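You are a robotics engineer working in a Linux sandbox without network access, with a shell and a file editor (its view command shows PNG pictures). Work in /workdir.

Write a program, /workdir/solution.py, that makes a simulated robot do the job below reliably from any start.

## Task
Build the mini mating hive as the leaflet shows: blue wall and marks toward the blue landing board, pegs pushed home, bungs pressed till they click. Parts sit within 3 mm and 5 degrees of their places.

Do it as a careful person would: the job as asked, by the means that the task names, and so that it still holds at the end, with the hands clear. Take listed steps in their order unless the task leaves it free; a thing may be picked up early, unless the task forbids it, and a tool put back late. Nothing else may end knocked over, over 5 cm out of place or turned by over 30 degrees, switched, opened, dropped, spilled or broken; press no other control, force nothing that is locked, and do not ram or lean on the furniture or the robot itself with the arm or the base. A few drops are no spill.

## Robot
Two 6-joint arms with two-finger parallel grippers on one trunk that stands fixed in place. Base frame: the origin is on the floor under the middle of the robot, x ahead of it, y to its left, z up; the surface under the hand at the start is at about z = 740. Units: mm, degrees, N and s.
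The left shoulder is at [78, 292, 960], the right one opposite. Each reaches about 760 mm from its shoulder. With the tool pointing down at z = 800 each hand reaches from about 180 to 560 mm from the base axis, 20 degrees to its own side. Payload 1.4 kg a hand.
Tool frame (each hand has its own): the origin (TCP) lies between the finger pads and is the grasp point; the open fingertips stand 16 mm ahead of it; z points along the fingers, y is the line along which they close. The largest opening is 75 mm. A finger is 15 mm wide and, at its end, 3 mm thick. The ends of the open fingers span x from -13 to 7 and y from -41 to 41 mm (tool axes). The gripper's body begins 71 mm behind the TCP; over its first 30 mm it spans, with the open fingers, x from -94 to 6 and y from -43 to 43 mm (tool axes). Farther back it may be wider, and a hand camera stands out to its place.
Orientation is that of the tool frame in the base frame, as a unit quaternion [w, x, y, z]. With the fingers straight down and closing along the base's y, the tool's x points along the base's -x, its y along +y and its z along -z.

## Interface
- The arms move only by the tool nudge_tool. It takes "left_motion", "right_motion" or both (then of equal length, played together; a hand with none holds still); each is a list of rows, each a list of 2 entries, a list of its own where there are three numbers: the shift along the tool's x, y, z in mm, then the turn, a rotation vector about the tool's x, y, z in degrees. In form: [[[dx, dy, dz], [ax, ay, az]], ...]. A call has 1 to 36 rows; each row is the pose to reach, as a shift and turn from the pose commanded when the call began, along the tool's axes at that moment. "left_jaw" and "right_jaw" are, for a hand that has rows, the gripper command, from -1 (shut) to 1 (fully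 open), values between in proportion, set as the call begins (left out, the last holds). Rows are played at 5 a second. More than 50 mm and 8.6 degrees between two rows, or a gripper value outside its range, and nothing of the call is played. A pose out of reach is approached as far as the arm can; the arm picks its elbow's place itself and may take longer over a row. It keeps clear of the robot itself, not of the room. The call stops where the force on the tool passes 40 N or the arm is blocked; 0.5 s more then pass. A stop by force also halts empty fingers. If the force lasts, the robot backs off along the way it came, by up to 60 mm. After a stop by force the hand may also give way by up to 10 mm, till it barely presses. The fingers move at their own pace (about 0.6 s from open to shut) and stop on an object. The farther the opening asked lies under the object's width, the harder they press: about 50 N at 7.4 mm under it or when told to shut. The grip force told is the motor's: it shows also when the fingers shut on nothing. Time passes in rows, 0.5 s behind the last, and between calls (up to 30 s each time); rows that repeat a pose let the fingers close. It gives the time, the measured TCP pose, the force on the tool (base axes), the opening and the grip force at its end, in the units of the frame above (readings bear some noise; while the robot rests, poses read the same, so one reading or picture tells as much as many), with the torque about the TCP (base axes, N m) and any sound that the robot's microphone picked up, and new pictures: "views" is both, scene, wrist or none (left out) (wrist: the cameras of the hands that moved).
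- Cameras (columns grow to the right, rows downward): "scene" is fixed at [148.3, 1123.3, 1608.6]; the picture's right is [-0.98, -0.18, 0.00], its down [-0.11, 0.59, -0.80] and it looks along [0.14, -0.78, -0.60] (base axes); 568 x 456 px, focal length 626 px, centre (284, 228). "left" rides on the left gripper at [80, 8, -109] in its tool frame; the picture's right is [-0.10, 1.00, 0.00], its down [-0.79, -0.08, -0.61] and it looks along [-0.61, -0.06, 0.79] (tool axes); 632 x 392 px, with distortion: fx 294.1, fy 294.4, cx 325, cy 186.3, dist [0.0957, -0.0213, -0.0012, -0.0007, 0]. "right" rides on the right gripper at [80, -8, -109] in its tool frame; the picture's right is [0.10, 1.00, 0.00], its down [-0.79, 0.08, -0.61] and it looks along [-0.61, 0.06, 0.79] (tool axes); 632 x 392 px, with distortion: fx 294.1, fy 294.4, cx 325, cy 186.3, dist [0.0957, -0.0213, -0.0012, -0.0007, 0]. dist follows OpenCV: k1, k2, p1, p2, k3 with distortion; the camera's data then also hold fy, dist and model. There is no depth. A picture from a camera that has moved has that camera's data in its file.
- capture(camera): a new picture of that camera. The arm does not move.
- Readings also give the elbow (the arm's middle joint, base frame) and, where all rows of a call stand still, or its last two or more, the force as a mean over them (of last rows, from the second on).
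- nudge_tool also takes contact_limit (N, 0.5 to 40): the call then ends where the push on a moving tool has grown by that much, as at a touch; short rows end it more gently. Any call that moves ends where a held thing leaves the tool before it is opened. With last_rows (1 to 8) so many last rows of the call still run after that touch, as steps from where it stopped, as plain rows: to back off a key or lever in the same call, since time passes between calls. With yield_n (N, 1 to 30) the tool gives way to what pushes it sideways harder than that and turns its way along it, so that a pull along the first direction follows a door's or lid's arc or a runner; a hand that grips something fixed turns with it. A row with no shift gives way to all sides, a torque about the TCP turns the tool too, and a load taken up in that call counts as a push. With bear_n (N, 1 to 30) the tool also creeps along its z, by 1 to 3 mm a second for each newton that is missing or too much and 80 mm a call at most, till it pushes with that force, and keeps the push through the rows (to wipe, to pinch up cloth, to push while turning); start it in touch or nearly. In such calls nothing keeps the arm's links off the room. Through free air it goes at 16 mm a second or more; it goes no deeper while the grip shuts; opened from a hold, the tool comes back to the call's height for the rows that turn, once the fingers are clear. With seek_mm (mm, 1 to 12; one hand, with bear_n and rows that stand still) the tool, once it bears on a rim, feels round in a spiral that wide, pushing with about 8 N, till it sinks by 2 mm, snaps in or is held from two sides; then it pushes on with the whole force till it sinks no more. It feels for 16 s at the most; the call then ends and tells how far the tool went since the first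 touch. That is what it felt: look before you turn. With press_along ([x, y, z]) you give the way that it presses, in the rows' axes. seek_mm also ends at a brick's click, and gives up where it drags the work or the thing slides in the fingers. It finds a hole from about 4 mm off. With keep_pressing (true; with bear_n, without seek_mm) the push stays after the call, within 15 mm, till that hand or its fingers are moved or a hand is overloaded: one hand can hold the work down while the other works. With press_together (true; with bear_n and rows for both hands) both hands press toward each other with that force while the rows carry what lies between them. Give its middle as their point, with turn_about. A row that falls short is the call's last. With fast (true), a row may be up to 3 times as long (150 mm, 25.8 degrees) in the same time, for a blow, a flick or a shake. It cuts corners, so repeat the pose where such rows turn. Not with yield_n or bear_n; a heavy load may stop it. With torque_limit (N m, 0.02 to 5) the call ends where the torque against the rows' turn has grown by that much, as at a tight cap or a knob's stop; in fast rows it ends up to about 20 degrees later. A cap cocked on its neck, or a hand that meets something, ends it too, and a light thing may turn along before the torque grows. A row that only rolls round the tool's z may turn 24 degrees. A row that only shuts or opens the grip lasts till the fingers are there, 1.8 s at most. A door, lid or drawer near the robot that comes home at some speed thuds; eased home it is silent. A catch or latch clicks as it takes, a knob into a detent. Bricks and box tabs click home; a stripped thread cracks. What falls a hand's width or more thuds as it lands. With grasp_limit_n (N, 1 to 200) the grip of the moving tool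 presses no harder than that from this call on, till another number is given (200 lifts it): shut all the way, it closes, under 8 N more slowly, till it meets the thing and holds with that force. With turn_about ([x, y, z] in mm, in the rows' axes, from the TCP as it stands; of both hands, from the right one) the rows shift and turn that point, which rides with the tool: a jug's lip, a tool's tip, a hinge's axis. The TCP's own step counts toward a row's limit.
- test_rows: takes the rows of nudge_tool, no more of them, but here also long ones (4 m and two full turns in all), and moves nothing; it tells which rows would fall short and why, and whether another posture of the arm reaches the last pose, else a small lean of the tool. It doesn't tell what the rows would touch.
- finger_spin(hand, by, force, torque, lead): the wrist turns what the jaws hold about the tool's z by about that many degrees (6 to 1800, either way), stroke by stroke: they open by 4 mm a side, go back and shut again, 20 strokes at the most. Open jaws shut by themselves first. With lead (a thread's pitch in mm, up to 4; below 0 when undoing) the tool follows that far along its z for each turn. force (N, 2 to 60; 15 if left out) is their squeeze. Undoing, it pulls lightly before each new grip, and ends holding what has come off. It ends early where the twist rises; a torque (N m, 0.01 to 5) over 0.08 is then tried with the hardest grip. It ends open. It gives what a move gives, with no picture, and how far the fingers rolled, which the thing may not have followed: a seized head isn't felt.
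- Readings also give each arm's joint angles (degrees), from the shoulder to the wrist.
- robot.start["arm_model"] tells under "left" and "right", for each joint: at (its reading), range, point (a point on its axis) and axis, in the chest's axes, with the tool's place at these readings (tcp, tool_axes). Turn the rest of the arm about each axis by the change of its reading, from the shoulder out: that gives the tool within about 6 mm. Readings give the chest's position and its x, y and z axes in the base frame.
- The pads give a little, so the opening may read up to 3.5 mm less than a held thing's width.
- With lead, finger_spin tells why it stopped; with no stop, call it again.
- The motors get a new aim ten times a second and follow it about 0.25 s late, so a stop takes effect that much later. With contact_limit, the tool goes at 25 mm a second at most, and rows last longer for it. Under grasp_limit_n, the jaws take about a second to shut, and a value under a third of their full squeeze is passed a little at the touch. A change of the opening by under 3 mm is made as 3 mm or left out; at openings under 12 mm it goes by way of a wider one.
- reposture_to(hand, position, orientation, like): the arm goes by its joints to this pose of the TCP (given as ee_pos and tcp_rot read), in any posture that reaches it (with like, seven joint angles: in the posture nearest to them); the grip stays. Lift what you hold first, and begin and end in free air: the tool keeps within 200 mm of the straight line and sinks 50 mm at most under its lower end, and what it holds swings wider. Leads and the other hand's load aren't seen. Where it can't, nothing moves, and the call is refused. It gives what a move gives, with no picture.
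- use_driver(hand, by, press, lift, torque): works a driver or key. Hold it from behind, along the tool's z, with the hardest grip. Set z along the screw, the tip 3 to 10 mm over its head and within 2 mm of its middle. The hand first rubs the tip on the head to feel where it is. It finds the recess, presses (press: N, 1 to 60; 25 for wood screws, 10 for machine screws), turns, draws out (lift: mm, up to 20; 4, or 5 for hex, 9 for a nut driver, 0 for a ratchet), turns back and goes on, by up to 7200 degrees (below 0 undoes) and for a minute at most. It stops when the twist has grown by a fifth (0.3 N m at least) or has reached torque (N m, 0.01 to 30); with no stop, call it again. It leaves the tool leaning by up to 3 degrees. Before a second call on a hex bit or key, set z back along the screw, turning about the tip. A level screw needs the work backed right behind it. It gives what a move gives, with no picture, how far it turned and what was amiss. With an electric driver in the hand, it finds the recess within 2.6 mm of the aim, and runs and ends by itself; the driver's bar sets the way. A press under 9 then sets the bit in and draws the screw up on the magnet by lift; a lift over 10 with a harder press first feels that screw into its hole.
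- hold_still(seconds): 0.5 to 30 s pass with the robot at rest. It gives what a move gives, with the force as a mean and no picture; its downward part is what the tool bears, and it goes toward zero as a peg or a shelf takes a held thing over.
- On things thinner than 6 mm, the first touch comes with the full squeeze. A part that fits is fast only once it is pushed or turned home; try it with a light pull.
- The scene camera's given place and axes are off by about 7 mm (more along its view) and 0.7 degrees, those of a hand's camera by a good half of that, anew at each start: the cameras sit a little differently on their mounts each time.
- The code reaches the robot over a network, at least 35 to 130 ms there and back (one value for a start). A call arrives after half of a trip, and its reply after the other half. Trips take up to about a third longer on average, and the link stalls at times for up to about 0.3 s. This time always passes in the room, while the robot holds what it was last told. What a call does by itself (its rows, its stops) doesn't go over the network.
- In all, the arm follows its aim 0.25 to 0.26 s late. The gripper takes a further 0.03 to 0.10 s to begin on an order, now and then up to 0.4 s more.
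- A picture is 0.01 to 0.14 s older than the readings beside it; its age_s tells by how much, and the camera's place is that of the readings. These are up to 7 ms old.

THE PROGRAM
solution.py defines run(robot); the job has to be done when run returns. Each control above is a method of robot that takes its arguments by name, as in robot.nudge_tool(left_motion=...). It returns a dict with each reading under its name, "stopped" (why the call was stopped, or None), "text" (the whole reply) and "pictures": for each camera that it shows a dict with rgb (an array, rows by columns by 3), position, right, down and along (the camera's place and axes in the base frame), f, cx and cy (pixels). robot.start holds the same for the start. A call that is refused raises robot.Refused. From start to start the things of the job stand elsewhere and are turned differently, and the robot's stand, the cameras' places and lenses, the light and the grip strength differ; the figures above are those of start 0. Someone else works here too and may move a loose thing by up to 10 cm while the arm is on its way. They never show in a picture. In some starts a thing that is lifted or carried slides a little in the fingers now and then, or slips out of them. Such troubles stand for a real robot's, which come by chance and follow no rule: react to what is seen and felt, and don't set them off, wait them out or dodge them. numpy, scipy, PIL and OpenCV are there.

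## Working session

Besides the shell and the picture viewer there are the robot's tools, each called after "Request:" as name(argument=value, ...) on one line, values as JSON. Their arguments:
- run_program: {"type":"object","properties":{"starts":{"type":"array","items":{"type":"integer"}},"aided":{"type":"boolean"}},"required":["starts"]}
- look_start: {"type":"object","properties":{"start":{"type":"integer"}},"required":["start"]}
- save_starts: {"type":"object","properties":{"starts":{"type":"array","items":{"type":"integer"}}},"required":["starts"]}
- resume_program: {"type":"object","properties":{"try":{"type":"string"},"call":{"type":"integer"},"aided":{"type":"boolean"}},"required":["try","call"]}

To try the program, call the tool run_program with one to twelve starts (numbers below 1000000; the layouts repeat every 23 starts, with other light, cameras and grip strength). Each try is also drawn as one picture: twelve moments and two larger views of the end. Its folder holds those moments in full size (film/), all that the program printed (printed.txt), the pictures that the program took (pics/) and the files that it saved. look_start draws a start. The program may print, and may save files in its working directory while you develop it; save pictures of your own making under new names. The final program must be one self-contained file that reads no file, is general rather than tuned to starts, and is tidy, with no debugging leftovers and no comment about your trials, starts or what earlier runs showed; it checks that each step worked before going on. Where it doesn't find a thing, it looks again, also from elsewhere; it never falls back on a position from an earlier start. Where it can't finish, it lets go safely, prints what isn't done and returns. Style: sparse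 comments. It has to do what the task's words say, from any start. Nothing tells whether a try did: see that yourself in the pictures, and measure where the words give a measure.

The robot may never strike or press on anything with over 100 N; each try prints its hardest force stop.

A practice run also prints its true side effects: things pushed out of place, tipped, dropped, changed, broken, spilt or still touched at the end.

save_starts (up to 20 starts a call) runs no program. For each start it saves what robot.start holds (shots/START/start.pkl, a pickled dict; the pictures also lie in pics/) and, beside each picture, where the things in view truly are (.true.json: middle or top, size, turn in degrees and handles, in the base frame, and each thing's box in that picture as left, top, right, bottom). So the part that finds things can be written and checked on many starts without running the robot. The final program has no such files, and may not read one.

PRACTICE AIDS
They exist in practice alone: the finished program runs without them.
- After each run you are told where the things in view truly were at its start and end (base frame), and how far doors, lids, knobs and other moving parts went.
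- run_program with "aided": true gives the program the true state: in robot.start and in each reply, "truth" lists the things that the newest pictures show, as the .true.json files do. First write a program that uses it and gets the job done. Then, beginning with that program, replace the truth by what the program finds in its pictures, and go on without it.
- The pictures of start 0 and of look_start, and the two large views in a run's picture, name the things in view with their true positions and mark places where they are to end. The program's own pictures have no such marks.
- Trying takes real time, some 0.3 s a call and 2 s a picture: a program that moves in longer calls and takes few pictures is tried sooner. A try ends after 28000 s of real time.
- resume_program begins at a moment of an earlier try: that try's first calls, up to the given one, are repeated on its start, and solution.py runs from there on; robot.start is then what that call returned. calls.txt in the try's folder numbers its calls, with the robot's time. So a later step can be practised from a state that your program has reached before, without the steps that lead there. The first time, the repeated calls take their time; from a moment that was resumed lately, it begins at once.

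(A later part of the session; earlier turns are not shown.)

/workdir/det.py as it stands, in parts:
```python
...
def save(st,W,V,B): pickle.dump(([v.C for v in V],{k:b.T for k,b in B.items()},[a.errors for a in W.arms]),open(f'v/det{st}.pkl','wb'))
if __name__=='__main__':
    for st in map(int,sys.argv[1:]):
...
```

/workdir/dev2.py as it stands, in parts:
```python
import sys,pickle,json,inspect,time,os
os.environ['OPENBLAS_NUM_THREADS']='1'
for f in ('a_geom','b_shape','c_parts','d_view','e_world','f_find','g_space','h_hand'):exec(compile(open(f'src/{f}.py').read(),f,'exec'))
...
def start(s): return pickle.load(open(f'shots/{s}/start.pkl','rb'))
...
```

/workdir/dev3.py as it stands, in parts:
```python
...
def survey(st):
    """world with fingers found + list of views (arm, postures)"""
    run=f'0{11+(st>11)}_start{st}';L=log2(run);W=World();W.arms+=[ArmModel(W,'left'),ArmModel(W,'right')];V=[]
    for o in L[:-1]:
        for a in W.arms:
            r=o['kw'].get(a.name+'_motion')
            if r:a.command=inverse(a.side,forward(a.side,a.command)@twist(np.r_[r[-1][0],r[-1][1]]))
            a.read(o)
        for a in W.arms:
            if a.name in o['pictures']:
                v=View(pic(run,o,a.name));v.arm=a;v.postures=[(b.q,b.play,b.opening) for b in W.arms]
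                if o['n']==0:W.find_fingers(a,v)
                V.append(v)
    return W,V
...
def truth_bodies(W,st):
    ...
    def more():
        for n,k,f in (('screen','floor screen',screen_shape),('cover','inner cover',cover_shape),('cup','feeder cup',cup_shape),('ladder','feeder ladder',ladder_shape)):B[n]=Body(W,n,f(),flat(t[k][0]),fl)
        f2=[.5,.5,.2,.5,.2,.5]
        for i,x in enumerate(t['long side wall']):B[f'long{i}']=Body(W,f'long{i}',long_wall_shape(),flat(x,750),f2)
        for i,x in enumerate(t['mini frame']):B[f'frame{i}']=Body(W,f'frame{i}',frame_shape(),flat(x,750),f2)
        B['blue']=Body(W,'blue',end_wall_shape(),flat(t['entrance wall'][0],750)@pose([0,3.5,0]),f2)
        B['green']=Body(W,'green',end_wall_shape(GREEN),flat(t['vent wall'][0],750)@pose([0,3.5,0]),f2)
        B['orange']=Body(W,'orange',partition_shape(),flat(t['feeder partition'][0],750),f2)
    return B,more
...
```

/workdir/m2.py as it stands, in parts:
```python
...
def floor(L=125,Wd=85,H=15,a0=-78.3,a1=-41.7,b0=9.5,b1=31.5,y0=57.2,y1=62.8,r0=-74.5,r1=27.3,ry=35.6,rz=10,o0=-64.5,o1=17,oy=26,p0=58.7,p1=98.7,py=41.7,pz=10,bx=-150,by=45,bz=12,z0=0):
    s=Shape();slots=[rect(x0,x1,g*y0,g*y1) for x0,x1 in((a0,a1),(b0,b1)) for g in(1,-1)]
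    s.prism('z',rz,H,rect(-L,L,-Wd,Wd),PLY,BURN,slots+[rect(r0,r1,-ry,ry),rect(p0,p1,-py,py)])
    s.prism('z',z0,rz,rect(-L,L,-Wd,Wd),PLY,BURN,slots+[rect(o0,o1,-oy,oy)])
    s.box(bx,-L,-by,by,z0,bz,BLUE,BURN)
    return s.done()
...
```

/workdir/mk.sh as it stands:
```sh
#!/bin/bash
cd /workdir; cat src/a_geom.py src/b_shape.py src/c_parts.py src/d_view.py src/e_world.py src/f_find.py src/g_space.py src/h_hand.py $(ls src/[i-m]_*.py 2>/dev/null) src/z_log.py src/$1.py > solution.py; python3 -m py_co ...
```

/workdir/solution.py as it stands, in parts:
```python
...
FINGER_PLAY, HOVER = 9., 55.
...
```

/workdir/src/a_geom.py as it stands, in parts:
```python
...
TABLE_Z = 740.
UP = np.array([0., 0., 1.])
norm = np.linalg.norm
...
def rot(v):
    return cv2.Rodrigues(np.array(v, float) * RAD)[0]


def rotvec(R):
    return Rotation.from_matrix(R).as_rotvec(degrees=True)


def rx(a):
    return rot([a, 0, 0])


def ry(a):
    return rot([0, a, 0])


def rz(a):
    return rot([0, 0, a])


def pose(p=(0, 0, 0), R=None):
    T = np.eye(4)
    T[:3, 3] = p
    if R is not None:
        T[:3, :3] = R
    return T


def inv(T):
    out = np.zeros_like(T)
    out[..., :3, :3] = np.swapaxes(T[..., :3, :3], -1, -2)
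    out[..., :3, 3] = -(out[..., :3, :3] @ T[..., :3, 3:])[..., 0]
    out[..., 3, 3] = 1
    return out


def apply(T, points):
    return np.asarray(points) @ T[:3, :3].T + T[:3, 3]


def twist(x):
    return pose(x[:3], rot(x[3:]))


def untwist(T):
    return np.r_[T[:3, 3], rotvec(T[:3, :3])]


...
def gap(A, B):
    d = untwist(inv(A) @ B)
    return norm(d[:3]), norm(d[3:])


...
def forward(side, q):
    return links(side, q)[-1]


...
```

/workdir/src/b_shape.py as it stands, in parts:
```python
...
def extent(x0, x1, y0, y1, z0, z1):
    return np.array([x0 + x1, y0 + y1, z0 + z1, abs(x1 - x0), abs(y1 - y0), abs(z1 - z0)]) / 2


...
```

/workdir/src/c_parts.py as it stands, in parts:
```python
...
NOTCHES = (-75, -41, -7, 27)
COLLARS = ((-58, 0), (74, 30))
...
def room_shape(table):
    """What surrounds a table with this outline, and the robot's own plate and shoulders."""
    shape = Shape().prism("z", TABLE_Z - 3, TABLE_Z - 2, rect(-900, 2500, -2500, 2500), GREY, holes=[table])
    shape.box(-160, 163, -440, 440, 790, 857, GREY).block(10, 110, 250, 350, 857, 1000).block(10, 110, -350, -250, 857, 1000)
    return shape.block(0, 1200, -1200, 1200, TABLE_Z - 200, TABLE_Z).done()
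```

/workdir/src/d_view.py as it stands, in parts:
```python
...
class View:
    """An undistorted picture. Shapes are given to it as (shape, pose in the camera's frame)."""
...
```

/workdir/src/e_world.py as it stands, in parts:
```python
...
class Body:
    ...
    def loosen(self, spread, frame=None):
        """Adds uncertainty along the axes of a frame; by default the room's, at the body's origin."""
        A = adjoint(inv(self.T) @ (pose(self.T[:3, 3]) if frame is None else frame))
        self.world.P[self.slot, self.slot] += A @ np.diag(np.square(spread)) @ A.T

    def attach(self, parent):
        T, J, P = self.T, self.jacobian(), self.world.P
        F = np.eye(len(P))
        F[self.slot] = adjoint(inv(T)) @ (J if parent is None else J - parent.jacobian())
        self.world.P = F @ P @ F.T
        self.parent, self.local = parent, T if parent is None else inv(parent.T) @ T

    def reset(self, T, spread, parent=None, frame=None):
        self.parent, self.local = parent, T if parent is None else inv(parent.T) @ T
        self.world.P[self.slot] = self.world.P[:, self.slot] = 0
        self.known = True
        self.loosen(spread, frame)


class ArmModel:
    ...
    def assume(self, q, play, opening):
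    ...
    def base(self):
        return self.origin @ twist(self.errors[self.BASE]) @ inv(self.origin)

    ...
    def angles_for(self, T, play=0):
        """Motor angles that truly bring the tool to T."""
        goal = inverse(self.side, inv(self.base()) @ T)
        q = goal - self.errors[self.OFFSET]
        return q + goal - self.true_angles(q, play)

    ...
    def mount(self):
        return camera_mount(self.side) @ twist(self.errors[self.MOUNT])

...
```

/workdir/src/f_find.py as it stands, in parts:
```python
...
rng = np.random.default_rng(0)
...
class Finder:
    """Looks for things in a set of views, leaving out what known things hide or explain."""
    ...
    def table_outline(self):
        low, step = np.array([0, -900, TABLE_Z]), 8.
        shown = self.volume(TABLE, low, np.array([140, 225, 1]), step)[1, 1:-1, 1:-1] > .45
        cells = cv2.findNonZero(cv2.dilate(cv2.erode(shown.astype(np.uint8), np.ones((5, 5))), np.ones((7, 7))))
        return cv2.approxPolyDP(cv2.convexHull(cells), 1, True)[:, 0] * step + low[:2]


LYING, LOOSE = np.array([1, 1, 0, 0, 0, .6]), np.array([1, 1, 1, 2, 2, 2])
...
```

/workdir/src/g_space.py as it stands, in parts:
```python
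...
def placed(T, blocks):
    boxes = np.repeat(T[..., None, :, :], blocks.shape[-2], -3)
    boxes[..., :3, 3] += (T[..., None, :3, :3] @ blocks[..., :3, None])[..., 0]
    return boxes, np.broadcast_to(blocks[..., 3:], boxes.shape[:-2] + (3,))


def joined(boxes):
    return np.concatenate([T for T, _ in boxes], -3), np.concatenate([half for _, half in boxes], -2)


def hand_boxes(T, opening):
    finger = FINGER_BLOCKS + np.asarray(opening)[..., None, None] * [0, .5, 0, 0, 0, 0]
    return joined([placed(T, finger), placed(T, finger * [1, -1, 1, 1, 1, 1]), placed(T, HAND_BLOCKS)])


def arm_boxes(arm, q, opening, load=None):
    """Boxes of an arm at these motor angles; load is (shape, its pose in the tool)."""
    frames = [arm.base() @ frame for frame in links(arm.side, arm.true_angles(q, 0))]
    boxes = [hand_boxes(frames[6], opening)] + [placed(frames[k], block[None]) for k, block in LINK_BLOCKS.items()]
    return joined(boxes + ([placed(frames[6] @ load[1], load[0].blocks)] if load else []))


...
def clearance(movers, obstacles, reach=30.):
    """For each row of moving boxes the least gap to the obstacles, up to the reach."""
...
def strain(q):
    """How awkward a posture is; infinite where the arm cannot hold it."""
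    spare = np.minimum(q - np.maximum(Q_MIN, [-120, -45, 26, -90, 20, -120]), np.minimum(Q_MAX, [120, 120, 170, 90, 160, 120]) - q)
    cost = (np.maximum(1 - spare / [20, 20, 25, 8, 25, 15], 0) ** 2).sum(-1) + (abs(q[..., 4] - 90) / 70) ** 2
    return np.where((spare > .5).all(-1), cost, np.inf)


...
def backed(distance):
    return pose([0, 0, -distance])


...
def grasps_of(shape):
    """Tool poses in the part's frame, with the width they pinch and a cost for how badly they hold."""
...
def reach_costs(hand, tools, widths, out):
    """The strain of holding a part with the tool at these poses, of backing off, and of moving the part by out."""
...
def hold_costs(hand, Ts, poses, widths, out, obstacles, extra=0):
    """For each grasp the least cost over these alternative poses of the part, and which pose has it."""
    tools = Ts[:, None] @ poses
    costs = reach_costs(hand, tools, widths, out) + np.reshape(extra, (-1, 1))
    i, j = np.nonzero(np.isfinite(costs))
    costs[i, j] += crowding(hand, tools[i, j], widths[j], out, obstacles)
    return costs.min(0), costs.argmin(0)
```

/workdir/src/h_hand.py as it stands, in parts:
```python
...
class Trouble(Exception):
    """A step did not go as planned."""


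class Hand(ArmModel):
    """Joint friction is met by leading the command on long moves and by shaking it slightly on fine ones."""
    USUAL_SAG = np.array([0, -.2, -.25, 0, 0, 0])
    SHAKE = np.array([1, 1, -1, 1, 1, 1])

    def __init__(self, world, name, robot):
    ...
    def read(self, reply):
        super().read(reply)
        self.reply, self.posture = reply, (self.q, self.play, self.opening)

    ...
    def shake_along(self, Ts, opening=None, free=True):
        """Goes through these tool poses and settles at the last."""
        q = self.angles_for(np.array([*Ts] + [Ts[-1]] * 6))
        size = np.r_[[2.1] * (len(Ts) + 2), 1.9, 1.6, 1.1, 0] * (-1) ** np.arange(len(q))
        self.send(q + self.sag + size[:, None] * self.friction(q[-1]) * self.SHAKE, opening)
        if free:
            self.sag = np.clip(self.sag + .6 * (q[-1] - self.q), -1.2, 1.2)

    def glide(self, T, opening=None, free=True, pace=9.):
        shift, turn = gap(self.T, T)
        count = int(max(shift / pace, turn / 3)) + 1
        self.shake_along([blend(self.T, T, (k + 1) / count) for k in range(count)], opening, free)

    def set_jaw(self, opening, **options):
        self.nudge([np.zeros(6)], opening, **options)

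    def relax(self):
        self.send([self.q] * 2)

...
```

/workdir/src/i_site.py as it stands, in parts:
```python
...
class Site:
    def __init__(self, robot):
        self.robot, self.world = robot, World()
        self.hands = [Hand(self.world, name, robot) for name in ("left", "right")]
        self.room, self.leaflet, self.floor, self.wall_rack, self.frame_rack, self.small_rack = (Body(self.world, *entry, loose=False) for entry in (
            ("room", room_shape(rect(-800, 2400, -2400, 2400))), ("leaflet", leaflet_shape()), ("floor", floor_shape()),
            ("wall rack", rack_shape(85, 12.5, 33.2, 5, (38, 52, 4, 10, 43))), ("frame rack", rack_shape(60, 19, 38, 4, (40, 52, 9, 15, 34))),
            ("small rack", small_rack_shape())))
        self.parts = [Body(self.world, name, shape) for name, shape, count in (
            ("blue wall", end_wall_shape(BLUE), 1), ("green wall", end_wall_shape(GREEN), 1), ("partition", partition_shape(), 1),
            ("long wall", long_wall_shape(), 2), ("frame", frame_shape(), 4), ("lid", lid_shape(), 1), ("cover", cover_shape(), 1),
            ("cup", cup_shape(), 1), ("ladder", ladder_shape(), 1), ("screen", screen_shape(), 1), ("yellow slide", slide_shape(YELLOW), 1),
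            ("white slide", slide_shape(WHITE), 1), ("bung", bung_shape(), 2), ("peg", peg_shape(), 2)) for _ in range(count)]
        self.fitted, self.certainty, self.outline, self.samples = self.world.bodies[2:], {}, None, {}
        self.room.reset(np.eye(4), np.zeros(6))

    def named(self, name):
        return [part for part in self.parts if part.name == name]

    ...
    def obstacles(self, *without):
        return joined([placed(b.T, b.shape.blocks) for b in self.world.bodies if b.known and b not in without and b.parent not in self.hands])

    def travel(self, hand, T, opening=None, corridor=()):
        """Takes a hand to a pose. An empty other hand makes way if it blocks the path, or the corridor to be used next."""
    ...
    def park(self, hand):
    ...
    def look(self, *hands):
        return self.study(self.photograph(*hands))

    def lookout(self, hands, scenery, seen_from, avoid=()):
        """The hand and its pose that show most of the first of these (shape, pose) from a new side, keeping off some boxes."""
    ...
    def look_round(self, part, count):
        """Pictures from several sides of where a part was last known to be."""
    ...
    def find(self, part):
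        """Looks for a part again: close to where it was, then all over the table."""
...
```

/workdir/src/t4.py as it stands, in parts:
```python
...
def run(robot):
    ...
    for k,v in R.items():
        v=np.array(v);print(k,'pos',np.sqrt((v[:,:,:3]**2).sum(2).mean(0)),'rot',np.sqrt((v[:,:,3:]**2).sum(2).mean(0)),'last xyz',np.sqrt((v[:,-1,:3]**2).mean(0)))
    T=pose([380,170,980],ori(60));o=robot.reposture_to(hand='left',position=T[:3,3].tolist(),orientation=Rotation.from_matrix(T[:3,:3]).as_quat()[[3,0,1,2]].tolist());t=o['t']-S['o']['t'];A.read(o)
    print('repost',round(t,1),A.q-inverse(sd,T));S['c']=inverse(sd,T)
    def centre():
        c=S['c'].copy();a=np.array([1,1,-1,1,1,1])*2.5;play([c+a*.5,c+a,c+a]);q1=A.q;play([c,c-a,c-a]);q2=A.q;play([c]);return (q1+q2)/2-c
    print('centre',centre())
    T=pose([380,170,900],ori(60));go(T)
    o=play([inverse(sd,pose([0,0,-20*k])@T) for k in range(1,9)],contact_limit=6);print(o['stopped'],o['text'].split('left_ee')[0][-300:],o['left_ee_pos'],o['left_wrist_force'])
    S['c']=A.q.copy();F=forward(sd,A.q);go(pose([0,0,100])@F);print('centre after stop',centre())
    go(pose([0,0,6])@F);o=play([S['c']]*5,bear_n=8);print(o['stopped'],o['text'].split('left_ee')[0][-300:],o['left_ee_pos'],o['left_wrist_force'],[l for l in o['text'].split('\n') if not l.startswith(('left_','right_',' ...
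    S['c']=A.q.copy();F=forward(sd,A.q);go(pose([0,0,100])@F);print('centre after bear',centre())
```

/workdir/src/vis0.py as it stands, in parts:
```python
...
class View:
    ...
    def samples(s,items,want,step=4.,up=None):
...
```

```bash
cd /workdir && cat > src/j_route.py <<'E'

# ---------------------------------------------------------------- choosing how a part gets to its seat

# pose: in the floor's frame; gates: distances from it at which the part can catch; way: the way out; drops: heights from which it slides home
Seat = collections.namedtuple("Seat", "name pose gates way drops", defaults=(UP, (0,)))
SEATS = [Seat("screen", pose([-24, 0, 10]), [5]),
         *[Seat("long wall", pose([0, y, 1]), [14]) for y in (60, -60)],
         Seat("blue wall", pose([-102.5, 0, 15], rz(-90)), [100, 50]),
         Seat("green wall", pose([102.5, 0, 15], rz(90)), [100, 50]),
         Seat("partition", pose([54.5, 0, 15], rz(90)), [100, 50]),
         Seat("cup", pose([78.5, 0, 10], rz(90)), [128, 105, 5]),
         Seat("ladder", pose([78.5, 0, 12], rz(90)), [126, 95]),
         *[Seat("frame", pose([x, 0, 37.5], rz(90)), [78, 13]) for x in NOTCHES],
         Seat("yellow slide", pose([-107.5, 0, 15], rz(-90)), [50], UP, (0, 14, 28)),
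         Seat("white slide", pose([107.5, 0, 15], rz(90)), [50], UP, (0, 14, 28)),
         Seat("cover", pose([0, 0, 115]), [23]),
         Seat("lid", pose([0, 0, 118]), [20]),
         *[Seat("peg", pose([105 * s, 0, 123], rz(90 + 90 * s)), [23.5], np.array([s, 0, 0])) for s in (-1, 1)],
         *[Seat("bung", pose([x, y, 138]), [12]) for x, y in COLLARS]]
Grasp = collections.namedtuple("Grasp", "pose width lean", defaults=(0,))
Move = collections.namedtuple("Move", "cost grasp kind details", defaults=(np.inf, None, None, None))
DETOUR = 6.


def cheapest(moves):
    return min(moves, key=lambda move: move.cost, default=Move())


def leaning(angle):
    """A far part is pinched with the hand leaning out; it swings square in the fingers once it is free."""
    return pose([0, 0, 10], rx(angle)) @ pose([0, 0, -10])


def draw(costs, count, replace=False):
    """Indices of cheap entries, with some dearer ones among them."""
    if replace:
        chance = np.exp(costs.min() - costs)
        return rng.choice(len(costs), count, p=chance / chance.sum())
    return np.argsort(costs + rng.uniform(0, 2, len(costs)))[:min(count, np.isfinite(costs).sum())]


def way_out(shape, T, way, obstacles):
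    """The shift that takes a part at this pose clear of its surroundings."""
    shifts = np.arange(20, 160, 5.)[:, None] * way + 15 * UP * (1 - way[2])
    return shifts[np.argmax(clearance(placed(np.array([pose(shift) @ T for shift in shifts]), shape.blocks), obstacles, 12) > 11)]


@functools.lru_cache(None)
def meeting_poses(hand):
    Ts = np.tile(np.eye(4), (6000, 1, 1))
    Ts[:, :3, 3] = rng.uniform([270, -200, 880], [460, 200, 1010], (len(Ts), 3))
    Ts[:, :3, :3] = Rotation.from_euler("ZYZ", rng.uniform([-130, 80, -180], [130, 180, 180], (len(Ts), 3)), degrees=True).as_matrix()
    return Ts[strain(hand.angles_for(Ts)) < 1.5]


class Planner:
    """Weighs three moves for a held part: to its seat, to the other hand, or down on the table for a new grasp."""

    def __init__(self, site, part, seat, unfilled):
        self.site, self.part, self.shape, floor = site, part, part.shape, site.floor.T
        self.poses, self.widths, self.costs = grasps_of(part.shape)
        planned = [placed(floor @ s.pose, site.named(s.name)[0].shape.blocks) for s in unfilled]
        self.obstacles = site.obstacles(part)
        self.at_seat = joined([self.obstacles] + planned[:[s is seat for s in unfilled].index(True)])
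        self.at_end = joined([self.obstacles] + planned)
        self.endings = list(itertools.product(seat.drops, part.shape.turns))
        self.goals = np.array([floor @ pose(seat.way * drop) @ seat.pose @ turn for drop, turn in self.endings])
        self.out = way_out(part.shape, floor @ seat.pose, floor[:3, :3] @ seat.way, self.at_seat)
        self.seating = {hand: self.costs + self.seat_costs(hand, self.poses, self.widths)[0] for hand in site.hands}

    def seat_costs(self, hand, poses, widths):
        drops = np.array([drop for drop, _ in self.endings])
        return hold_costs(hand, self.goals, poses, widths, self.out - drops.max() * UP, self.at_seat, drops / 14)

    def pick_costs(self, hand, T, obstacles, lean=0, chosen=slice(None)):
        return hold_costs(hand, T @ self.shape.turns, self.poses[chosen] @ leaning(lean), self.widths[chosen] + abs(lean) / 4,
                          way_out(self.shape, T, UP, obstacles), obstacles)

    def first_move(self, aside=False):
        """The hand and the move that begins with the best grasp on the lying part."""
        best = Move()
        for lean in (0, 8, -8, 14, -14, 20, -20, 26, -26, 32, -32):
            extra = abs(lean) / 5 + 2 * bool(lean)
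            if best.cost < extra + 3:
                break
            options = []
            for hand in self.site.hands:
                costs, turns = self.pick_costs(hand, self.part.T, self.obstacles, lean)
                options.append((hand, costs + extra, turns))
            for detours in (False, True)[aside:]:
                for hand, costs, turns in options:
                    if detours and best.cost > (costs + self.costs).min() + DETOUR + 2:
                        move = self.detour(hand, self.poses, self.widths, costs + self.costs, aside)
                    else:
                        total = costs + self.seating[hand] + (np.inf if aside else 0)
                        move = Move(total.min(), total.argmin(), "seat")
                    if move.cost < best.cost:
                        k = move.grasp
                        best = move._replace(grasp=Grasp(self.shape.turns[turns[k]] @ self.poses[k], self.widths[k], lean), details=hand)
        return best

    def next_move(self, hand, aside=False):
        """What a hand does best with the part as it now holds it."""
        poses, widths = inv(self.part.local)[None], np.array([hand.width])
        (cost,), (ending,) = self.seat_costs(hand, poses, widths)
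        direct = Move(np.inf if aside else cost, 0, "seat", self.endings[ending])
        return direct if direct.cost < DETOUR + 2 else cheapest([direct, self.detour(hand, poses, widths, np.zeros(1), aside)])

    def detour(self, hand, poses, widths, spent, aside):
        return cheapest([self.laying(hand, poses, widths, spent), Move() if aside else self.passing(hand, poses, widths, spent)])

    def passing(self, giver, poses, widths, spent):
        taker = self.site.other(giver)
        if not np.isfinite(spent.min() + self.seating[taker].min()):
            return Move()
        i, j, k = np.unique([draw(spent / 2, 2500, True), draw(self.seating[taker] / 2, 2500, True), rng.integers(len(self.shape.turns), size=2500)], axis=1)
        between, room = inv(poses[i]) @ self.shape.turns[k] @ self.poses[j], np.full(len(i), 8.)
        room[between[:, 2, 2] > .95 - .5 * (norm(between[:, :3, 3], axis=1) < 70)] = 0
        for width in np.unique(widths[i]):
            for giver_back, taker_back in ((0, 0), (0, 20), (20, 0), (0, HOVER), (HOVER, 0)):
                alive = np.flatnonzero((room > 2.5) & (widths[i] == width))
                room[alive] = np.minimum(room[alive], clearance(hand_boxes(between[alive] @ backed(taker_back), self.widths[j[alive]] + FINGER_PLAY),
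                                                                hand_boxes(backed(giver_back), width + FINGER_PLAY), 20) - 5 * (giver_back + taker_back > 20))
        pair_costs = np.where(room > 2.5, spent[i] + self.seating[taker][j] + 8 / np.maximum(room, 1) - 1, np.inf)
        pairs, Ts = draw(pair_costs, 50), meeting_poses(giver)
        over_hive = np.maximum(1.5 - norm(Ts[:, :2, 3] - self.site.floor.T[:2, 3], axis=1) / 150, 0)
        costs = strain(giver.angles_for(Ts)) + strain(giver.angles_for(Ts @ backed(HOVER))) / 3 + (Ts[:, 2, 3] - 880) / 150 + over_hive
        costs = costs + pair_costs[pairs, None] + reach_costs(taker, (Ts[:, None] @ between[pairs]), self.widths[j[pairs]], 0 * UP).T
        for n, m in zip(*np.unravel_index(draw(costs.ravel() * 4, 60), costs.shape)):
            p, T = pairs[n], Ts[m]
            giving = arm_boxes(giver, giver.angles_for(np.array([T, T @ backed(HOVER)])), widths[i[p]] + FINGER_PLAY)
            taking = arm_boxes(taker, taker.angles_for(np.array([T @ between[p] @ backed(d) for d in (0, HOVER)])), self.widths[j[p]] + FINGER_PLAY)
            load = placed((T @ inv(poses[i[p]]))[None], self.shape.blocks)
            links_only = [(boxes[0][0, -3:], boxes[1][0, -3:]) for boxes in (giving, taking)]
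            if min(clearance(boxes, self.obstacles).min() for boxes in (giving, taking, load)) > 22 and min(
                    clearance(taking, links_only[0]).min(), clearance(giving, links_only[1]).min(), clearance(load, joined(links_only))[0]) > 12:
                return Move(costs[n, m] + DETOUR - 1, i[p], "pass", (T, Grasp(self.shape.turns[k[p]] @ self.poses[j[p]], self.widths[j[p]])))
        return Move()

    @functools.cached_property
    def layings(self):
        """Poses on free parts of the table, and an estimate of the cost of going on from each."""
        shape, outline = self.shape, self.site.outline.astype(np.float32)
        spots = np.array([pose([x, y, 0]) for x in range(240, 541, 20) for y in range(-500, 501, 20)
                          if cv2.pointPolygonTest(outline, (x, y), True) > shape.radius + 15])
        free = clearance(placed(spots, extent(0, 0, 0, 0, 880, TABLE_Z + 2)[None]), [part[part_top(self.at_end) > TABLE_Z + 1] for part in self.at_end], 150)
        merit, chosen = np.minimum(free - shape.radius, 75) - norm(abs(spots[:, :2, 3]) - [330, 150], axis=1) / 8, []
        for k in np.argsort(-merit):
            if free[k] > min(shape.radius, 50) + 12 and len(chosen) < 6 and all(norm(spots[k] - spots[c]) > 90 for c in chosen):
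                chosen.append(k)
        entries = [(spots[c] @ pose(R=rz(yaw)) @ rest, 15 / tip + (merit.max() - merit[c]) / 60)
                   for c in chosen for rest, tip in shape.rests if tip > 13 for yaw in np.arange(0, 360, 30) + rng.uniform(0, 30)]
        Ts, costs = np.reshape([T for T, _ in entries], (-1, 4, 4)), np.array([cost for _, cost in entries])
        onward = np.full(len(Ts), 3 * DETOUR)
        for hand, turn in itertools.product(self.site.hands, shape.turns[::max(len(shape.turns) // 2, 1)]):
            k = draw(self.seating[hand], 70)
            onward = np.minimum(onward, (reach_costs(hand, (Ts @ turn)[:, None] @ self.poses[k], self.widths[k], 25 * UP) + self.seating[hand][k]).min(1, initial=np.inf))
        return Ts, costs, onward

    def laying(self, hand, poses, widths, spent):
        (Ts, costs, onward), k, moves = self.layings, draw(spent, 50), []
        if not len(k) or not len(Ts):
            return Move()
        total = (reach_costs(hand, Ts[:, None] @ poses[k], widths[k], 25 * UP) + spent[k]).min(1) + costs + onward
        for n in draw(total * 3, 8):
            if clearance(placed((pose(10 * UP) @ Ts[n])[None], self.shape.blocks), self.at_end)[0] > 8:
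                here = hold_costs(hand, Ts[n][None], poses[k], widths[k], 25 * UP, self.obstacles)[0] + spent[k]
                if np.isfinite(here.min()) and total[n] + DETOUR < cheapest(moves).cost:
                    later = 3 * DETOUR
                    for next_hand in self.site.hands:
                        chosen = draw(self.seating[next_hand], 150)
                        later = min(later, (self.pick_costs(next_hand, Ts[n], self.at_end, 0, chosen)[0] + self.seating[next_hand][chosen]).min(initial=np.inf))
                    moves.append(Move(here.min() + costs[n] + later + DETOUR, k[here.argmin()], "lay", Ts[n]))
        return cheapest(moves)


def part_top(boxes):
    return boxes[0][:, 2, 3] + (abs(boxes[0][:, 2, :3]) * boxes[1]).sum(1)
E
cat > src/k_job.py <<'E'

# ---------------------------------------------------------------- the job

SLIP = np.array([1, .05, 1, .1, 1.5, .1])


class Builder(Site):
    def __init__(self, robot):
        super().__init__(robot)
        self.unfilled, self.seated = list(SEATS), {}

    def holder(self, part):
        return next((hand for hand in self.hands if hand.load is part), None)

    def confirm(self, part, *eyes):
        share = self.look(*eyes)[part]
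        if share is not None and share < LIKELY:
            raise Mislaid(part)

    def grasp(self, hand, part, grasp):
        """Closes a hand on a part that lies somewhere or is held by the other hand."""
        def aim(back=0.):
            return part.T @ grasp.pose @ leaning(grasp.lean) @ backed(back)

        giver = self.holder(part)
        eyes = [hand, giver] if giver else [hand]
        self.travel(hand, aim(HOVER), grasp.width + abs(grasp.lean) / 4 + FINGER_PLAY, hand.angles_for(np.array([aim(), pose(60 * UP) @ aim()])))
        part.loosen(SLIP, giver.T) if giver else part.loosen(LOOSE * .5)
        self.confirm(part, *eyes)
        hand.glide(aim(30))
        self.confirm(part, *eyes)
        for _ in range(3):
            hand.glide(aim())
            miss = gap(hand.T, aim())
            say("   at grasp", untwist(inv(aim()) @ hand.T).round(1))  #dev
            if miss[0] < 1.6 and miss[1] < 1.5:
                break
        if miss[0] > 3.5:
            hand.glide(aim(30), free=False)
            raise Mislaid(part)
        hand.set_jaw(0, grasp_limit_n=7 if grasp.lean else 200)
        say("   width", hand.opening, grasp.width, hand.reply[hand.name + "_gripper_force"])  #dev
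        if not -4.5 < hand.opening - grasp.width < 3.5 + abs(grasp.lean) / 3:
            self.release(hand, grasp.width)
            raise Mislaid(part)
        if giver:
            giver.load = None
        hand.load, hand.width = part, grasp.width
        in_tool = untwist(inv(aim()) @ hand.T) * [1, 0, 1, 0, 1, 0]
        part.reset(hand.T @ inv(grasp.pose @ twist(in_tool)), [.8, .3, .8, .8, 1.2, .6], hand, hand.T)
        if giver:
            self.release(giver, giver.width)

    def release(self, hand, width):
        hand.relax()
        hand.set_jaw(width + FINGER_PLAY, grasp_limit_n=200)
        hand.glide(hand.T @ backed(HOVER), free=False, pace=14.)

    def pick(self, hand, part, grasp):
        out, rack = way_out(part.shape, part.T, UP, self.obstacles(part)), part.parent
        self.grasp(hand, part, grasp)
        hand.glide(pose(out) @ hand.T, free=False)
        if grasp.lean:
            hand.set_jaw(0, grasp_limit_n=200)
            say("   width", hand.opening)  #dev
        if rack:
            rack.loosen(LYING * 1.5)
        part.loosen(SLIP * 2 + [0, 0, 0, abs(grasp.lean) / 8, 0, 0], hand.T)
        self.check_load(hand, hand)

    def check_load(self, hand, *eyes):
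        """Looks how the part sits in the fingers, and from the side if it has shifted."""
        part = hand.load
        part.loosen(SLIP / 2, hand.T)
        views = self.photograph(*eyes)
        share = self.study(views)[part]
        say("   in hand", untwist(part.local).round(1))  #dev
        if share is not None and share < LIKELY:
            slips = [hand.T @ pose([0, 0, z], ry(a)) @ part.local for a in range(-24, 25, 8) for z in (0, 7)]
            views += self.look_round(part, 2)
            found = self.search(part, views, apply(part.T, part.shape.centre), likely=slips)
            if not found or clearance(placed(part.T[None], part.shape.blocks), hand_boxes(hand.T, hand.opening))[0] > 3:
                hand.load = None
                hand.set_jaw(hand.width + FINGER_PLAY)
                raise Mislaid(part)
            part.attach(hand)

    def post_watcher(self, hand, part, poses):
        """Takes the other hand to where it sees the part at the first of these poses and is clear of all of them."""
        other, tools = self.other(hand), poses @ inv(part.local)
        q = hand.angles_for(np.concatenate([tools, tools @ backed(HOVER)]))
        boxes = hand.boxes(np.vstack([q[np.isfinite(q).all(1)], hand.q]))
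        scenery = [(part.shape, poses[0]), (hand.shape, tools[0])] + self.scenery(part)
        _, T = self.lookout([other], scenery, [(tools[0] @ hand.mount())[:3, 3]], [(boxes[0].reshape(-1, 4, 4), boxes[1].reshape(-1, 3))])
        if T is None:
            self.park(other)
            return [hand]
        self.travel(other, T)
        return [other, hand]

    def put(self, hand, base, place, way, gates, stop=0.):
        """Leads the held part to a place on a base, lining it up before each gate."""
        part, corners = hand.load, hand.load.shape.vertices

        def goal(height=0.):
            return base.T @ pose(way * height) @ place

        def tool(height):
            return goal(height) @ inv(part.local)

        def offsets():
            shifts = (apply(part.T, corners) - apply(goal(), corners)) @ base.T[:3, :3]
            return (shifts @ way).max(), norm(shifts - np.outer(shifts @ way, way), axis=1).max()

        def line_up(height):
            for _ in range(4):
                self.check_load(hand, *eyes)
                above, aside = offsets()
                say("   line", height, round(above, 1), round(aside, 2), untwist(inv(goal(height)) @ part.T).round(2))  #dev
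                if aside < 1 and abs(above - height) < 2:
                    break
                hand.glide(tool(height))

        def lower(height):
            level = offsets()[0]
            while level > height:
                level = max(height, level - 24)
                hand.glide(tool(level), free=False)
                for tries in range(1, 6):
                    above = offsets()[0]
                    say("   lower", round(level, 1), np.round(offsets(), 1), hand.reply[hand.name + "_wrist_force"])  #dev
                    if above < max(level, stop) + (2.5 if level > stop else 1.5):
                        break
                    if tries == 5:
                        raise Trouble(f"the {part.name} is stuck")
                    centre, angles = pose(apply(part.T, part.shape.centre)), np.arange(14) * 2.4
                    across = np.linalg.svd((base.T[:3, :3] @ way)[None])[2][1:]
                    wiggles = [centre @ pose(.5 * tries * np.array([np.cos(a), np.sin(a)]) @ across, rot(.3 * tries * np.sin(1.7 * a) * way)) @ inv(centre) for a in angles]
                    hand.shake_along([w @ tool(min(level + 2, above - 3 - 1.5 * tries)) for w in wiggles + [np.eye(4)]], free=False)
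                    base.loosen(LYING * (base is self.floor))
                    self.check_load(hand, *eyes)

        out = way_out(part.shape, goal(), base.T[:3, :3] @ way, self.obstacles(part))
        hover = pose(out) @ goal()
        self.travel(hand, hover @ inv(part.local))
        part.loosen(SLIP * 2, hand.T)
        base.loosen(LYING * 2 * (base is self.floor))
        eyes = self.post_watcher(hand, part, np.array([goal(gates[0] + 3), hover, goal(gates[0] / 2), goal(stop)])) if base is self.floor else [hand]
        self.check_load(hand, *eyes)
        for gate in gates:
            hand.glide(tool(gate + 3.5)) if gate == gates[0] else lower(gate + 3.5)
            line_up(gate + 3.5)
            lower(max(gate - 6, stop - 1))
        lower(stop - 1)
        hand.relax()
        hand.set_jaw(hand.width + FINGER_PLAY)
        hand.load = None
        part.reset(goal(), [1.2, 1.2, 1 + stop / 4, 1, 1, 1.5], base)
        hand.glide(hand.T @ backed(HOVER), free=False, pace=14.)
        base.loosen(LYING * (base is self.floor))
        self.confirm(part, *eyes)

    def deviation(self, part, seat):
        """How far a part is from a seat: the shift of its middle, and its turn."""
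        Ts = inv(seat.pose @ part.shape.turns) @ inv(self.floor.T) @ part.T
        T = Ts[np.trace(Ts, axis1=1, axis2=2).argmax()]
        turn = rotvec(T[:3, :3])
        return norm(apply(T, part.shape.centre) - part.shape.centre), norm(turn[:2] if len(part.shape.turns) > 2 else turn)

    def advance(self, part, seat, aside=False):
        """Takes a part one stage toward its seat, or out of the way. Tells whether it is there."""
        planner, hand = Planner(self, part, seat, self.unfilled), self.holder(part)
        if not hand:
            move = planner.first_move(aside)
            if not move.kind:
                raise Trouble(f"the {part.name} cannot be grasped")
            hand = move.details
            say(" pick", part.name, hand.name, move.kind, round(move.cost, 1), "lean", move.grasp.lean, "w", move.grasp.width, untwist(move.grasp.pose).round())  #dev
            self.pick(hand, part, move.grasp)
        move = planner.next_move(hand, aside)
        say(" move", part.name, hand.name, move.kind, round(move.cost, 1))  #dev
        if move.kind == "seat":
            drop, turn = move.details
            self.put(hand, self.floor, seat.pose @ turn, seat.way, seat.gates, drop)
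        elif move.kind == "lay":
            self.put(hand, self.room, move.details, UP, [3])
        elif move.kind == "pass":
            self.travel(hand, move.details[0])
            self.grasp(self.other(hand), part, move.details[1])
        else:
            raise Trouble(f"there is no place for the {part.name}")
        return move.kind == ("lay" if aside else "seat")

    def recover(self, trouble):
        say(" TROUBLE", repr(trouble))  #dev
        for hand in self.hands:
            part = hand.load
            if part and (hand.opening < hand.width - 4.5 or "left" in str(trouble)[20:]):
                hand.load = None
                part.attach(None)
                hand.set_jaw(hand.width + FINGER_PLAY)
                trouble = Mislaid(part)
            elif part:
                hand.glide(pose(way_out(part.shape, part.T, UP, self.obstacles(part))) @ hand.T, free=False)
        if isinstance(trouble, Mislaid):
            self.find(trouble.part)

    def choose(self, seat):
        """Of like parts, the one in a hand, or the one that is easiest to seat."""
        parts = [part for part in self.named(seat.name) if part not in self.seated]
        if len(parts) == 1 or any(map(self.holder, parts)):
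            return max(parts, key=lambda part: bool(self.holder(part)))
        return min(parts, key=lambda part: norm(part.T[:2, 3]))

    def bring(self, part, seat, aside=False):
        trouble = None
        for _ in range(8):
            try:
                if trouble:
                    self.recover(trouble)
                trouble = None
                if self.certainty[part] < .7 and not self.holder(part):
                    self.find(part)
                    self.certainty[part] = 1
                if self.advance(part, seat, aside):
                    say(" deviation", np.round(self.deviation(part, seat), 1), untwist(inv(self.floor.T @ seat.pose) @ part.T).round(1))  #dev
                    if aside or np.less(self.deviation(part, seat), (2.2, 3.5)).all():
                        return
            except Trouble as new:
                trouble = new
        raise Trouble(f"the {part.name} could not be fitted ({trouble})")

    def in_the_way(self, part, seat):
        """Whether a small part lies on the hive's floor or on another part, or would be out of reach beside the walls."""
        planner = Planner(self, part, seat, self.unfilled)
        boxes = placed(part.T[None], part.shape.blocks)
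        others = [b for b in self.parts + [self.floor] if b is not part and b.known]
        if clearance(boxes, joined([placed(b.T, b.shape.blocks) for b in others]))[0] < 4:
            return True
        now, later = (min(planner.pick_costs(hand, part.T, obstacles)[0].min() for hand in self.hands) for obstacles in (planner.obstacles, planner.at_seat))
        return later > now + 3

    def clear_site(self):
        for part in self.parts[:13:-1]:
            seat = next(s for s in SEATS if s.name == part.name)
            if self.in_the_way(part, seat):
                say("aside", part.name)  #dev
                self.bring(part, seat, True)

    def fill(self, seat):
        part = self.choose(seat)
        self.bring(part, seat)
        self.seated[part] = self.unfilled.pop(0)
E
python3 - <<'E'
s=open('/workdir/src/h_hand.py').read()
s=s.replace('''    """A step did not go as planned."""
''','''    """A step did not go as planned."""


class Mislaid(Trouble):
    def __init__(self, part):
        super().__init__(f"the {part.name} is not where it was thought to be")
        self.part = part
''');open('/workdir/src/h_hand.py','w').write(s)
E
cat > src/z_log.py <<'E'

import pickle, time, os, traceback
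DEV = dict(n=0, t=0., file=None, cpu=time.process_time())


def say(*a):
    if DEV["file"] is None:
        DEV["file"] = open(DEV.get("path", "dev.txt"), "w")
    print(f"{DEV['n']:4d} {DEV['t']:5.0f}", *a, file=DEV["file"], flush=True)


def short(b):
    return "".join(w[:3] for w in b.name.split()[:1]) + (b.name[-4] if "rack" in b.name else "") + str(b.world.bodies.index(b) - 6 if b.name in ("long wall", "frame", "peg", "bung") else "")


class Logged:
    def __init__(self, robot, first=0):
        self.robot, self.file, self.start = robot, open("log.pk", "wb"), robot.start
        DEV["n"] = first
        self.note("start", {}, robot.start)

    def note(self, name, kw, o):
        o = dict(o)
        o["pictures"] = {k: {a: b for a, b in p.items() if a != "rgb"} for k, p in o.get("pictures", {}).items()}
        o.update(n=DEV["n"], call=name, kw=kw)
        DEV["t"] = o.get("t", DEV["t"])
        if o.get("stopped") or any("sound" in k for k in o):
            say("   !!", o.get("stopped"), {k: v for k, v in o.items() if "sound" in k})
        pickle.dump(o, self.file)
        self.file.flush()

    def __getattr__(self, name):
        f = getattr(self.robot, name)
        if name == "Refused":
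            return f

        def call(*a, **kw):
            o = f(*a, **kw)
            DEV["n"] += 1
            self.note(name, kw, o)
            return o
        return call


def state_of(B):
    things = B.hands + B.world.bodies
    ix = lambda x: None if x is None else things.index(x)
    return dict(P=B.world.P, n=DEV["n"], outline=B.outline, certainty={ix(k): v for k, v in B.certainty.items()}, unfilled=len(B.unfilled),
                seated={ix(k): [s is v for s in SEATS].index(True) for k, v in B.seated.items()}, samples=[B.samples.get(h) for h in B.hands],
                bodies=[(ix(b.parent), b.local, b.known) for b in B.world.bodies],
                hands=[{**{k: v for k, v in h.__dict__.items() if k not in ("world", "robot", "load", "reply", "cached")}, "load": ix(h.load)} for h in B.hands])


def checkpoint(B):
    pickle.dump({**state_of(B), "samples": [v and v.__dict__ for v in state_of(B)["samples"]]}, open(f"cp{DEV['n']}.pk", "wb"))
    say("CHECKPOINT", len(SEATS) - len(B.unfilled), "cpu", round(time.process_time() - DEV["cpu"]))


def load_state(B, s):
    things = B.hands + B.world.bodies
    at = lambda k: None if k is None else things[k]
    B.world.P, B.outline = s["P"], s["outline"]
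    B.room.shape = room_shape(B.outline)
    B.certainty = {at(k): v for k, v in s["certainty"].items()}
    B.unfilled, B.seated = list(SEATS[len(SEATS) - s["unfilled"]:]), {at(k): SEATS[v] for k, v in s["seated"].items()}
    for b, (p, T, known) in zip(B.world.bodies, s["bodies"]):
        b.parent, b.local, b.known = at(p), T, known
    for h, d, v in zip(B.hands, s["hands"], s["samples"]):
        h.__dict__.update({**d, "load": at(d["load"]), "cached": None})
        B.samples[h] = View.__new__(View)
        B.samples[h].__dict__.update(v)
    DEV["n"] = s["n"]
E
cat > dry.py <<'E'
import os,sys;os.environ['OPENBLAS_NUM_THREADS']='1'
exec(open('dev3.py').read())
import glob
for f in sorted(glob.glob('src/[i-m]_*.py'))+['src/z_log.py']:exec(compile(open(f).read(),f,'exec'))
NAMES='room leaflet floor wall_rack frame_rack small_rack blue green orange long0 long1 frame0 frame1 frame2 frame3 lid cover cup ladder screen yellow white bung0 bung1 peg0 peg1'.split()
class Fake:
    def __init__(s,st):s.start=start(st)
def nudge(self,rows,opening=None,**k):
    DEV['n']+=1;DEV['t']+=.5+.2*len(rows)
    for r in rows:pass
    if opening is not None:self.jawcmd=opening
    q=self.command-self.sag
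    self.assume(q,np.zeros(6),self.opening if opening is None else (opening or self.expect));self.posture=(self.q,self.play,self.opening);self.reply={**self.reply,'stopped':None}
Hand.nudge=nudge
def fol(self,path,opening=None):
    t=sum(int(max(gap(forward(self.side,a),forward(self.side,b))[0]/40,abs(b-a).max()/8))+3 for a,b in zip(path,path[1:]));self.command=path[-1]+self.sag;self.nudge([0]*t,opening)
Hand.follow=fol
Hand.relax=lambda s:None
Hand.feel=lambda s,*a,**k:None
class Dry(Builder):
    def photograph(s,*h):DEV['t']+=.7;DEV['pics']=DEV.get('pics',0)+len(h);return []
    def study(s,v):return collections.defaultdict(lambda:.9)
    def search(s,b,*a,**k):b.known=True;return True
    def grasp(s,hand,part,g):hand.expect=g.width;return super().grasp(hand,part,g)
def dry(st):
    W,V,T=load(st);B=Dry(Fake(st));DEV.update(file=None,path=f'v/dry{st}.txt',n=0,t=0,pics=0)
    for h,a in zip(B.hands,W.arms):h.errors=a.errors;h.cached=None;B.samples[h]=V[0 if h.side>0 else 1]
    for b,n in zip(B.world.bodies,NAMES):b.reset(T[n],LOOSE);B.certainty[b]=1
    fn=f'v/outline{st}.pkl'
    if not os.path.exists(fn):pickle.dump(Finder(W,V).table_outline(),open(fn,'wb'))
    B.outline=pickle.load(open(fn,'rb'));B.room.shape=room_shape(B.outline);return B
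if __name__=='__main__':
  for st in map(int,sys.argv[1:]):
    B=dry(st);t=time.time()
    try:B.clear_site()
    except Trouble as e:say('FAIL',e)
    for seat in SEATS:
        try:B.fill(seat)
        except Trouble as e:
            say('FAIL',e);p=B.choose(seat)
            for h in B.hands:h.load=None
            p.reset(B.floor.T@seat.pose,LOOSE,B.floor);B.seated[p]=B.unfilled.pop(0)
    out=[]
    for l in open(f'v/dry{st}.txt'):
        w=l.split()[2:]
        if w[0]=='aside':out.append('ASIDE')
        if w[0]=='pick':i=w.index('lean');out.append(f"{w[1][:3]}:{w[i-3][0].upper()}{float(w[i-1]):.0f}"+(f"/{w[i+1]}" if w[i+1]!='0' else ''))
        if w[0]=='move' and w[-2]!='seat':out[-1]+='>'+w[-2]
        if w[0]=='TROUBLE':out.append('T('+l.split("('")[-1][4:-3][:28]+')')
        if w[0]=='FAIL':out.append('**FAIL')
    print(st,f"cpu{time.time()-t:.0f} t{DEV['t']:.0f} pics{DEV['pics']}",' '.join(k+(f'x{n}' if n>1 else '') for k,g in itertools.groupby(out) for n in [len(list(g))]),flush=True)
E
time python3 dry.py 0
```

```text
Traceback (most recent call last):
  File "/workdir/dry.py", line 35, in <module>
    try:B.clear_site()
        ~~~~~~~~~~~~^^
  File "src/k_job.py", line 248, in clear_site
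    self.bring(part, seat, True)
    ~~~~~~~~~~^^^^^^^^^^^^^^^^^^
  File "src/k_job.py", line 225, in bring
    if self.advance(part, seat, aside):
       ~~~~~~~~~~~~^^^^^^^^^^^^^^^^^^^
  File "src/k_job.py", line 179, in advance
    self.pick(hand, part, move.grasp)
    ~~~~~~~~~^^^^^^^^^^^^^^^^^^^^^^^^
  File "src/k_job.py", line 61, in pick
    self.grasp(hand, part, grasp)
    ~~~~~~~~~~^^^^^^^^^^^^^^^^^^^
  File "/workdir/dry.py", line 24, in grasp
    def grasp(s,hand,part,g):hand.expect=g.width;return super().grasp(hand,part,g)
                                                        ~~~~~~~~~~~~~^^^^^^^^^^^^^
  File "src/k_job.py", line 27, in grasp
    self.travel(hand, aim(HOVER), grasp.width + abs(grasp.lean) / 4 + FINGER_PLAY, hand.angles_for(np.array([aim(), pose(60 * UP) @ aim()])))
    ~~~~~~~~~~~^^^^^^^^^^^^^^^^^^^^^^^^^^^^^^^^^^^^^^^^^^^^^^^^^^^^^^^^^^^^^^^^^^^^^^^^^^^^^^^^^^^^^^^^^^^^^^^^^^^^^^^^^^^^^^^^^^^^^^^^^^^^^^
  File "src/i_site.py", line 49, in travel
    for make_way in (False, True)[crowded and not other.load:]:
                    ~~~~~~~~~~~~~^^^^^^^^^^^^^^^^^^^^^^^^^^^^^
TypeError: slice indices must be integers or None or have an __index__ method

real	0m5.967s
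user	0m5.728s
sys	0m0.152s
```

```bash
cd /workdir && cat > ed.py <<'E'
def sub(f,a,b,n=1):
    f='/workdir/'+(f if '.' in f else [x for x in __import__('glob').glob('src/'+f+'_*.py',root_dir='/workdir') if 'param' not in x][0])
    s=open(f).read();assert s.count(a)>=1,(f,a);assert n!=1 or s.count(a)==1,('many',f,a);open(f,'w').write(s.replace(a,b))
E
python3 - <<'E'
from ed import sub
sub('i','for make_way in (False, True)[crowded and not other.load:]:','for make_way in (crowded, True):')
sub('g','span > low.min(0)) & (B[:, :3, 3] - span < high.max(0))','span > np.fmin.reduce(low)) & (B[:, :3, 3] - span < np.fmax.reduce(high))')
E
time python3 dry.py 0
```

```text
0 cpu31 t927 pics226 ASIDE bun:L8x2 bun:L8>lay scr:L1 lon:L1x2 blu:L1 gre:L2 par:L1 cup:R3 lad:R2 fra:R2x3 fra:R5/8 yel:L4 whi:L11>pass cov:L2 lid:L1 T(ree way for the left arm)x2 lid:L1 T(ree way for the left arm) lid:L1 T(ree way for the left arm) lid:L1 T(ree way for the left arm) lid:L1 T(ree way for the left arm) lid:L1 T(ree way for the left arm) lid:L1 **FAIL peg:L6/8 peg:L10>pass bun:L0 bun:L1
real	0m31.717s
user	0m31.434s
sys	0m0.272s
```

```bash
cd /workdir && grep -v "^.\{11\}   " v/dry0.txt | head -20;  grep -n "lid" v/dry0.txt | head -5; sed -n 1,8p v/dry0.txt
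```

```text
   0     0 aside bung
   0     0  pick bung left lay 8.1 lean 0 w 33.0 [  0.   0.  13. 146. 106.  -0.]
   5    12  move bung left seat inf
  12    29  pick bung left lay 8.1 lean 0 w 33.0 [  -5.   -7.   13.   82. -160.    0.]
  17    44  move bung left seat inf
  24    61  pick bung left lay 8.1 lean 0 w 33.0 [  3.   2.  13. 171.  56.  -0.]
  29    76  move bung left lay 7.7
  35    93  deviation [286.9   0. ] [ 203.4 -158.3 -126.     0.     0.   161.1]
  35    93  pick screen left seat 0.9 lean 0 w 7.6 [  -1.    0.   23.   -0. -165.   -0.]
  40   106  move screen left seat 0.0
  46   122  deviation [0. 0.] [-0.  0.  0.  0.  0.  0.]
  46   122  pick long wall left seat 0.8 lean 0 w 5.0 [-34.   0. 101.   0. 180.   0.]
  51   136  move long wall left seat 0.0
  58   154  deviation [0. 0.] [-0. -0.  0.  0.  0.  0.]
  58   154  pick long wall left seat 0.6 lean 0 w 5.0 [ -0.   0. 101.   0. 180.   0.]
  63   168  move long wall left seat 0.0
  71   190  deviation [0. 0.] [0. 0. 0. 0. 0. 0.]
  71   190  pick blue wall left seat 1.0 lean 0 w 5.0 [ 11.   0.  91. 180.   0.   0.]
  76   205  move blue wall left seat 0.0
  87   233  deviation [0. 0.] [ 0. -0.  0.  0.  0.  0.]
223: 222   590  pick yellow slide left seat 3.6 lean 0 w 40.0 [   0.    0.   95.  127. -127.    0.]
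227: 228   610  move yellow slide left seat 2.3
234: 235   631  pick white slide left pass 11.0 lean 0 w 40.0 [  0.   9.  64.  80. -80.  62.]
238: 240   647  move white slide left pass 8.9
241: 248   668  move white slide right seat 0.7
   0     0 aside bung
   0     0  pick bung left lay 8.1 lean 0 w 33.0 [  0.   0.  13. 146. 106.  -0.]
   3     8    at grasp [-0. -0.  0.  0. -0. -0.]
   4     9    width 33.0 33.0 0.0
   5    12    in hand [   0.     0.    13.1 -145.6 -105.8    0. ]
   5    12  move bung left seat inf
   7    19    in hand [   0.     0.    13.1 -145.6 -105.8    0. ]
   8    21    in hand [   0.     0.    13.1 -145.6 -105.8    0. ]
```

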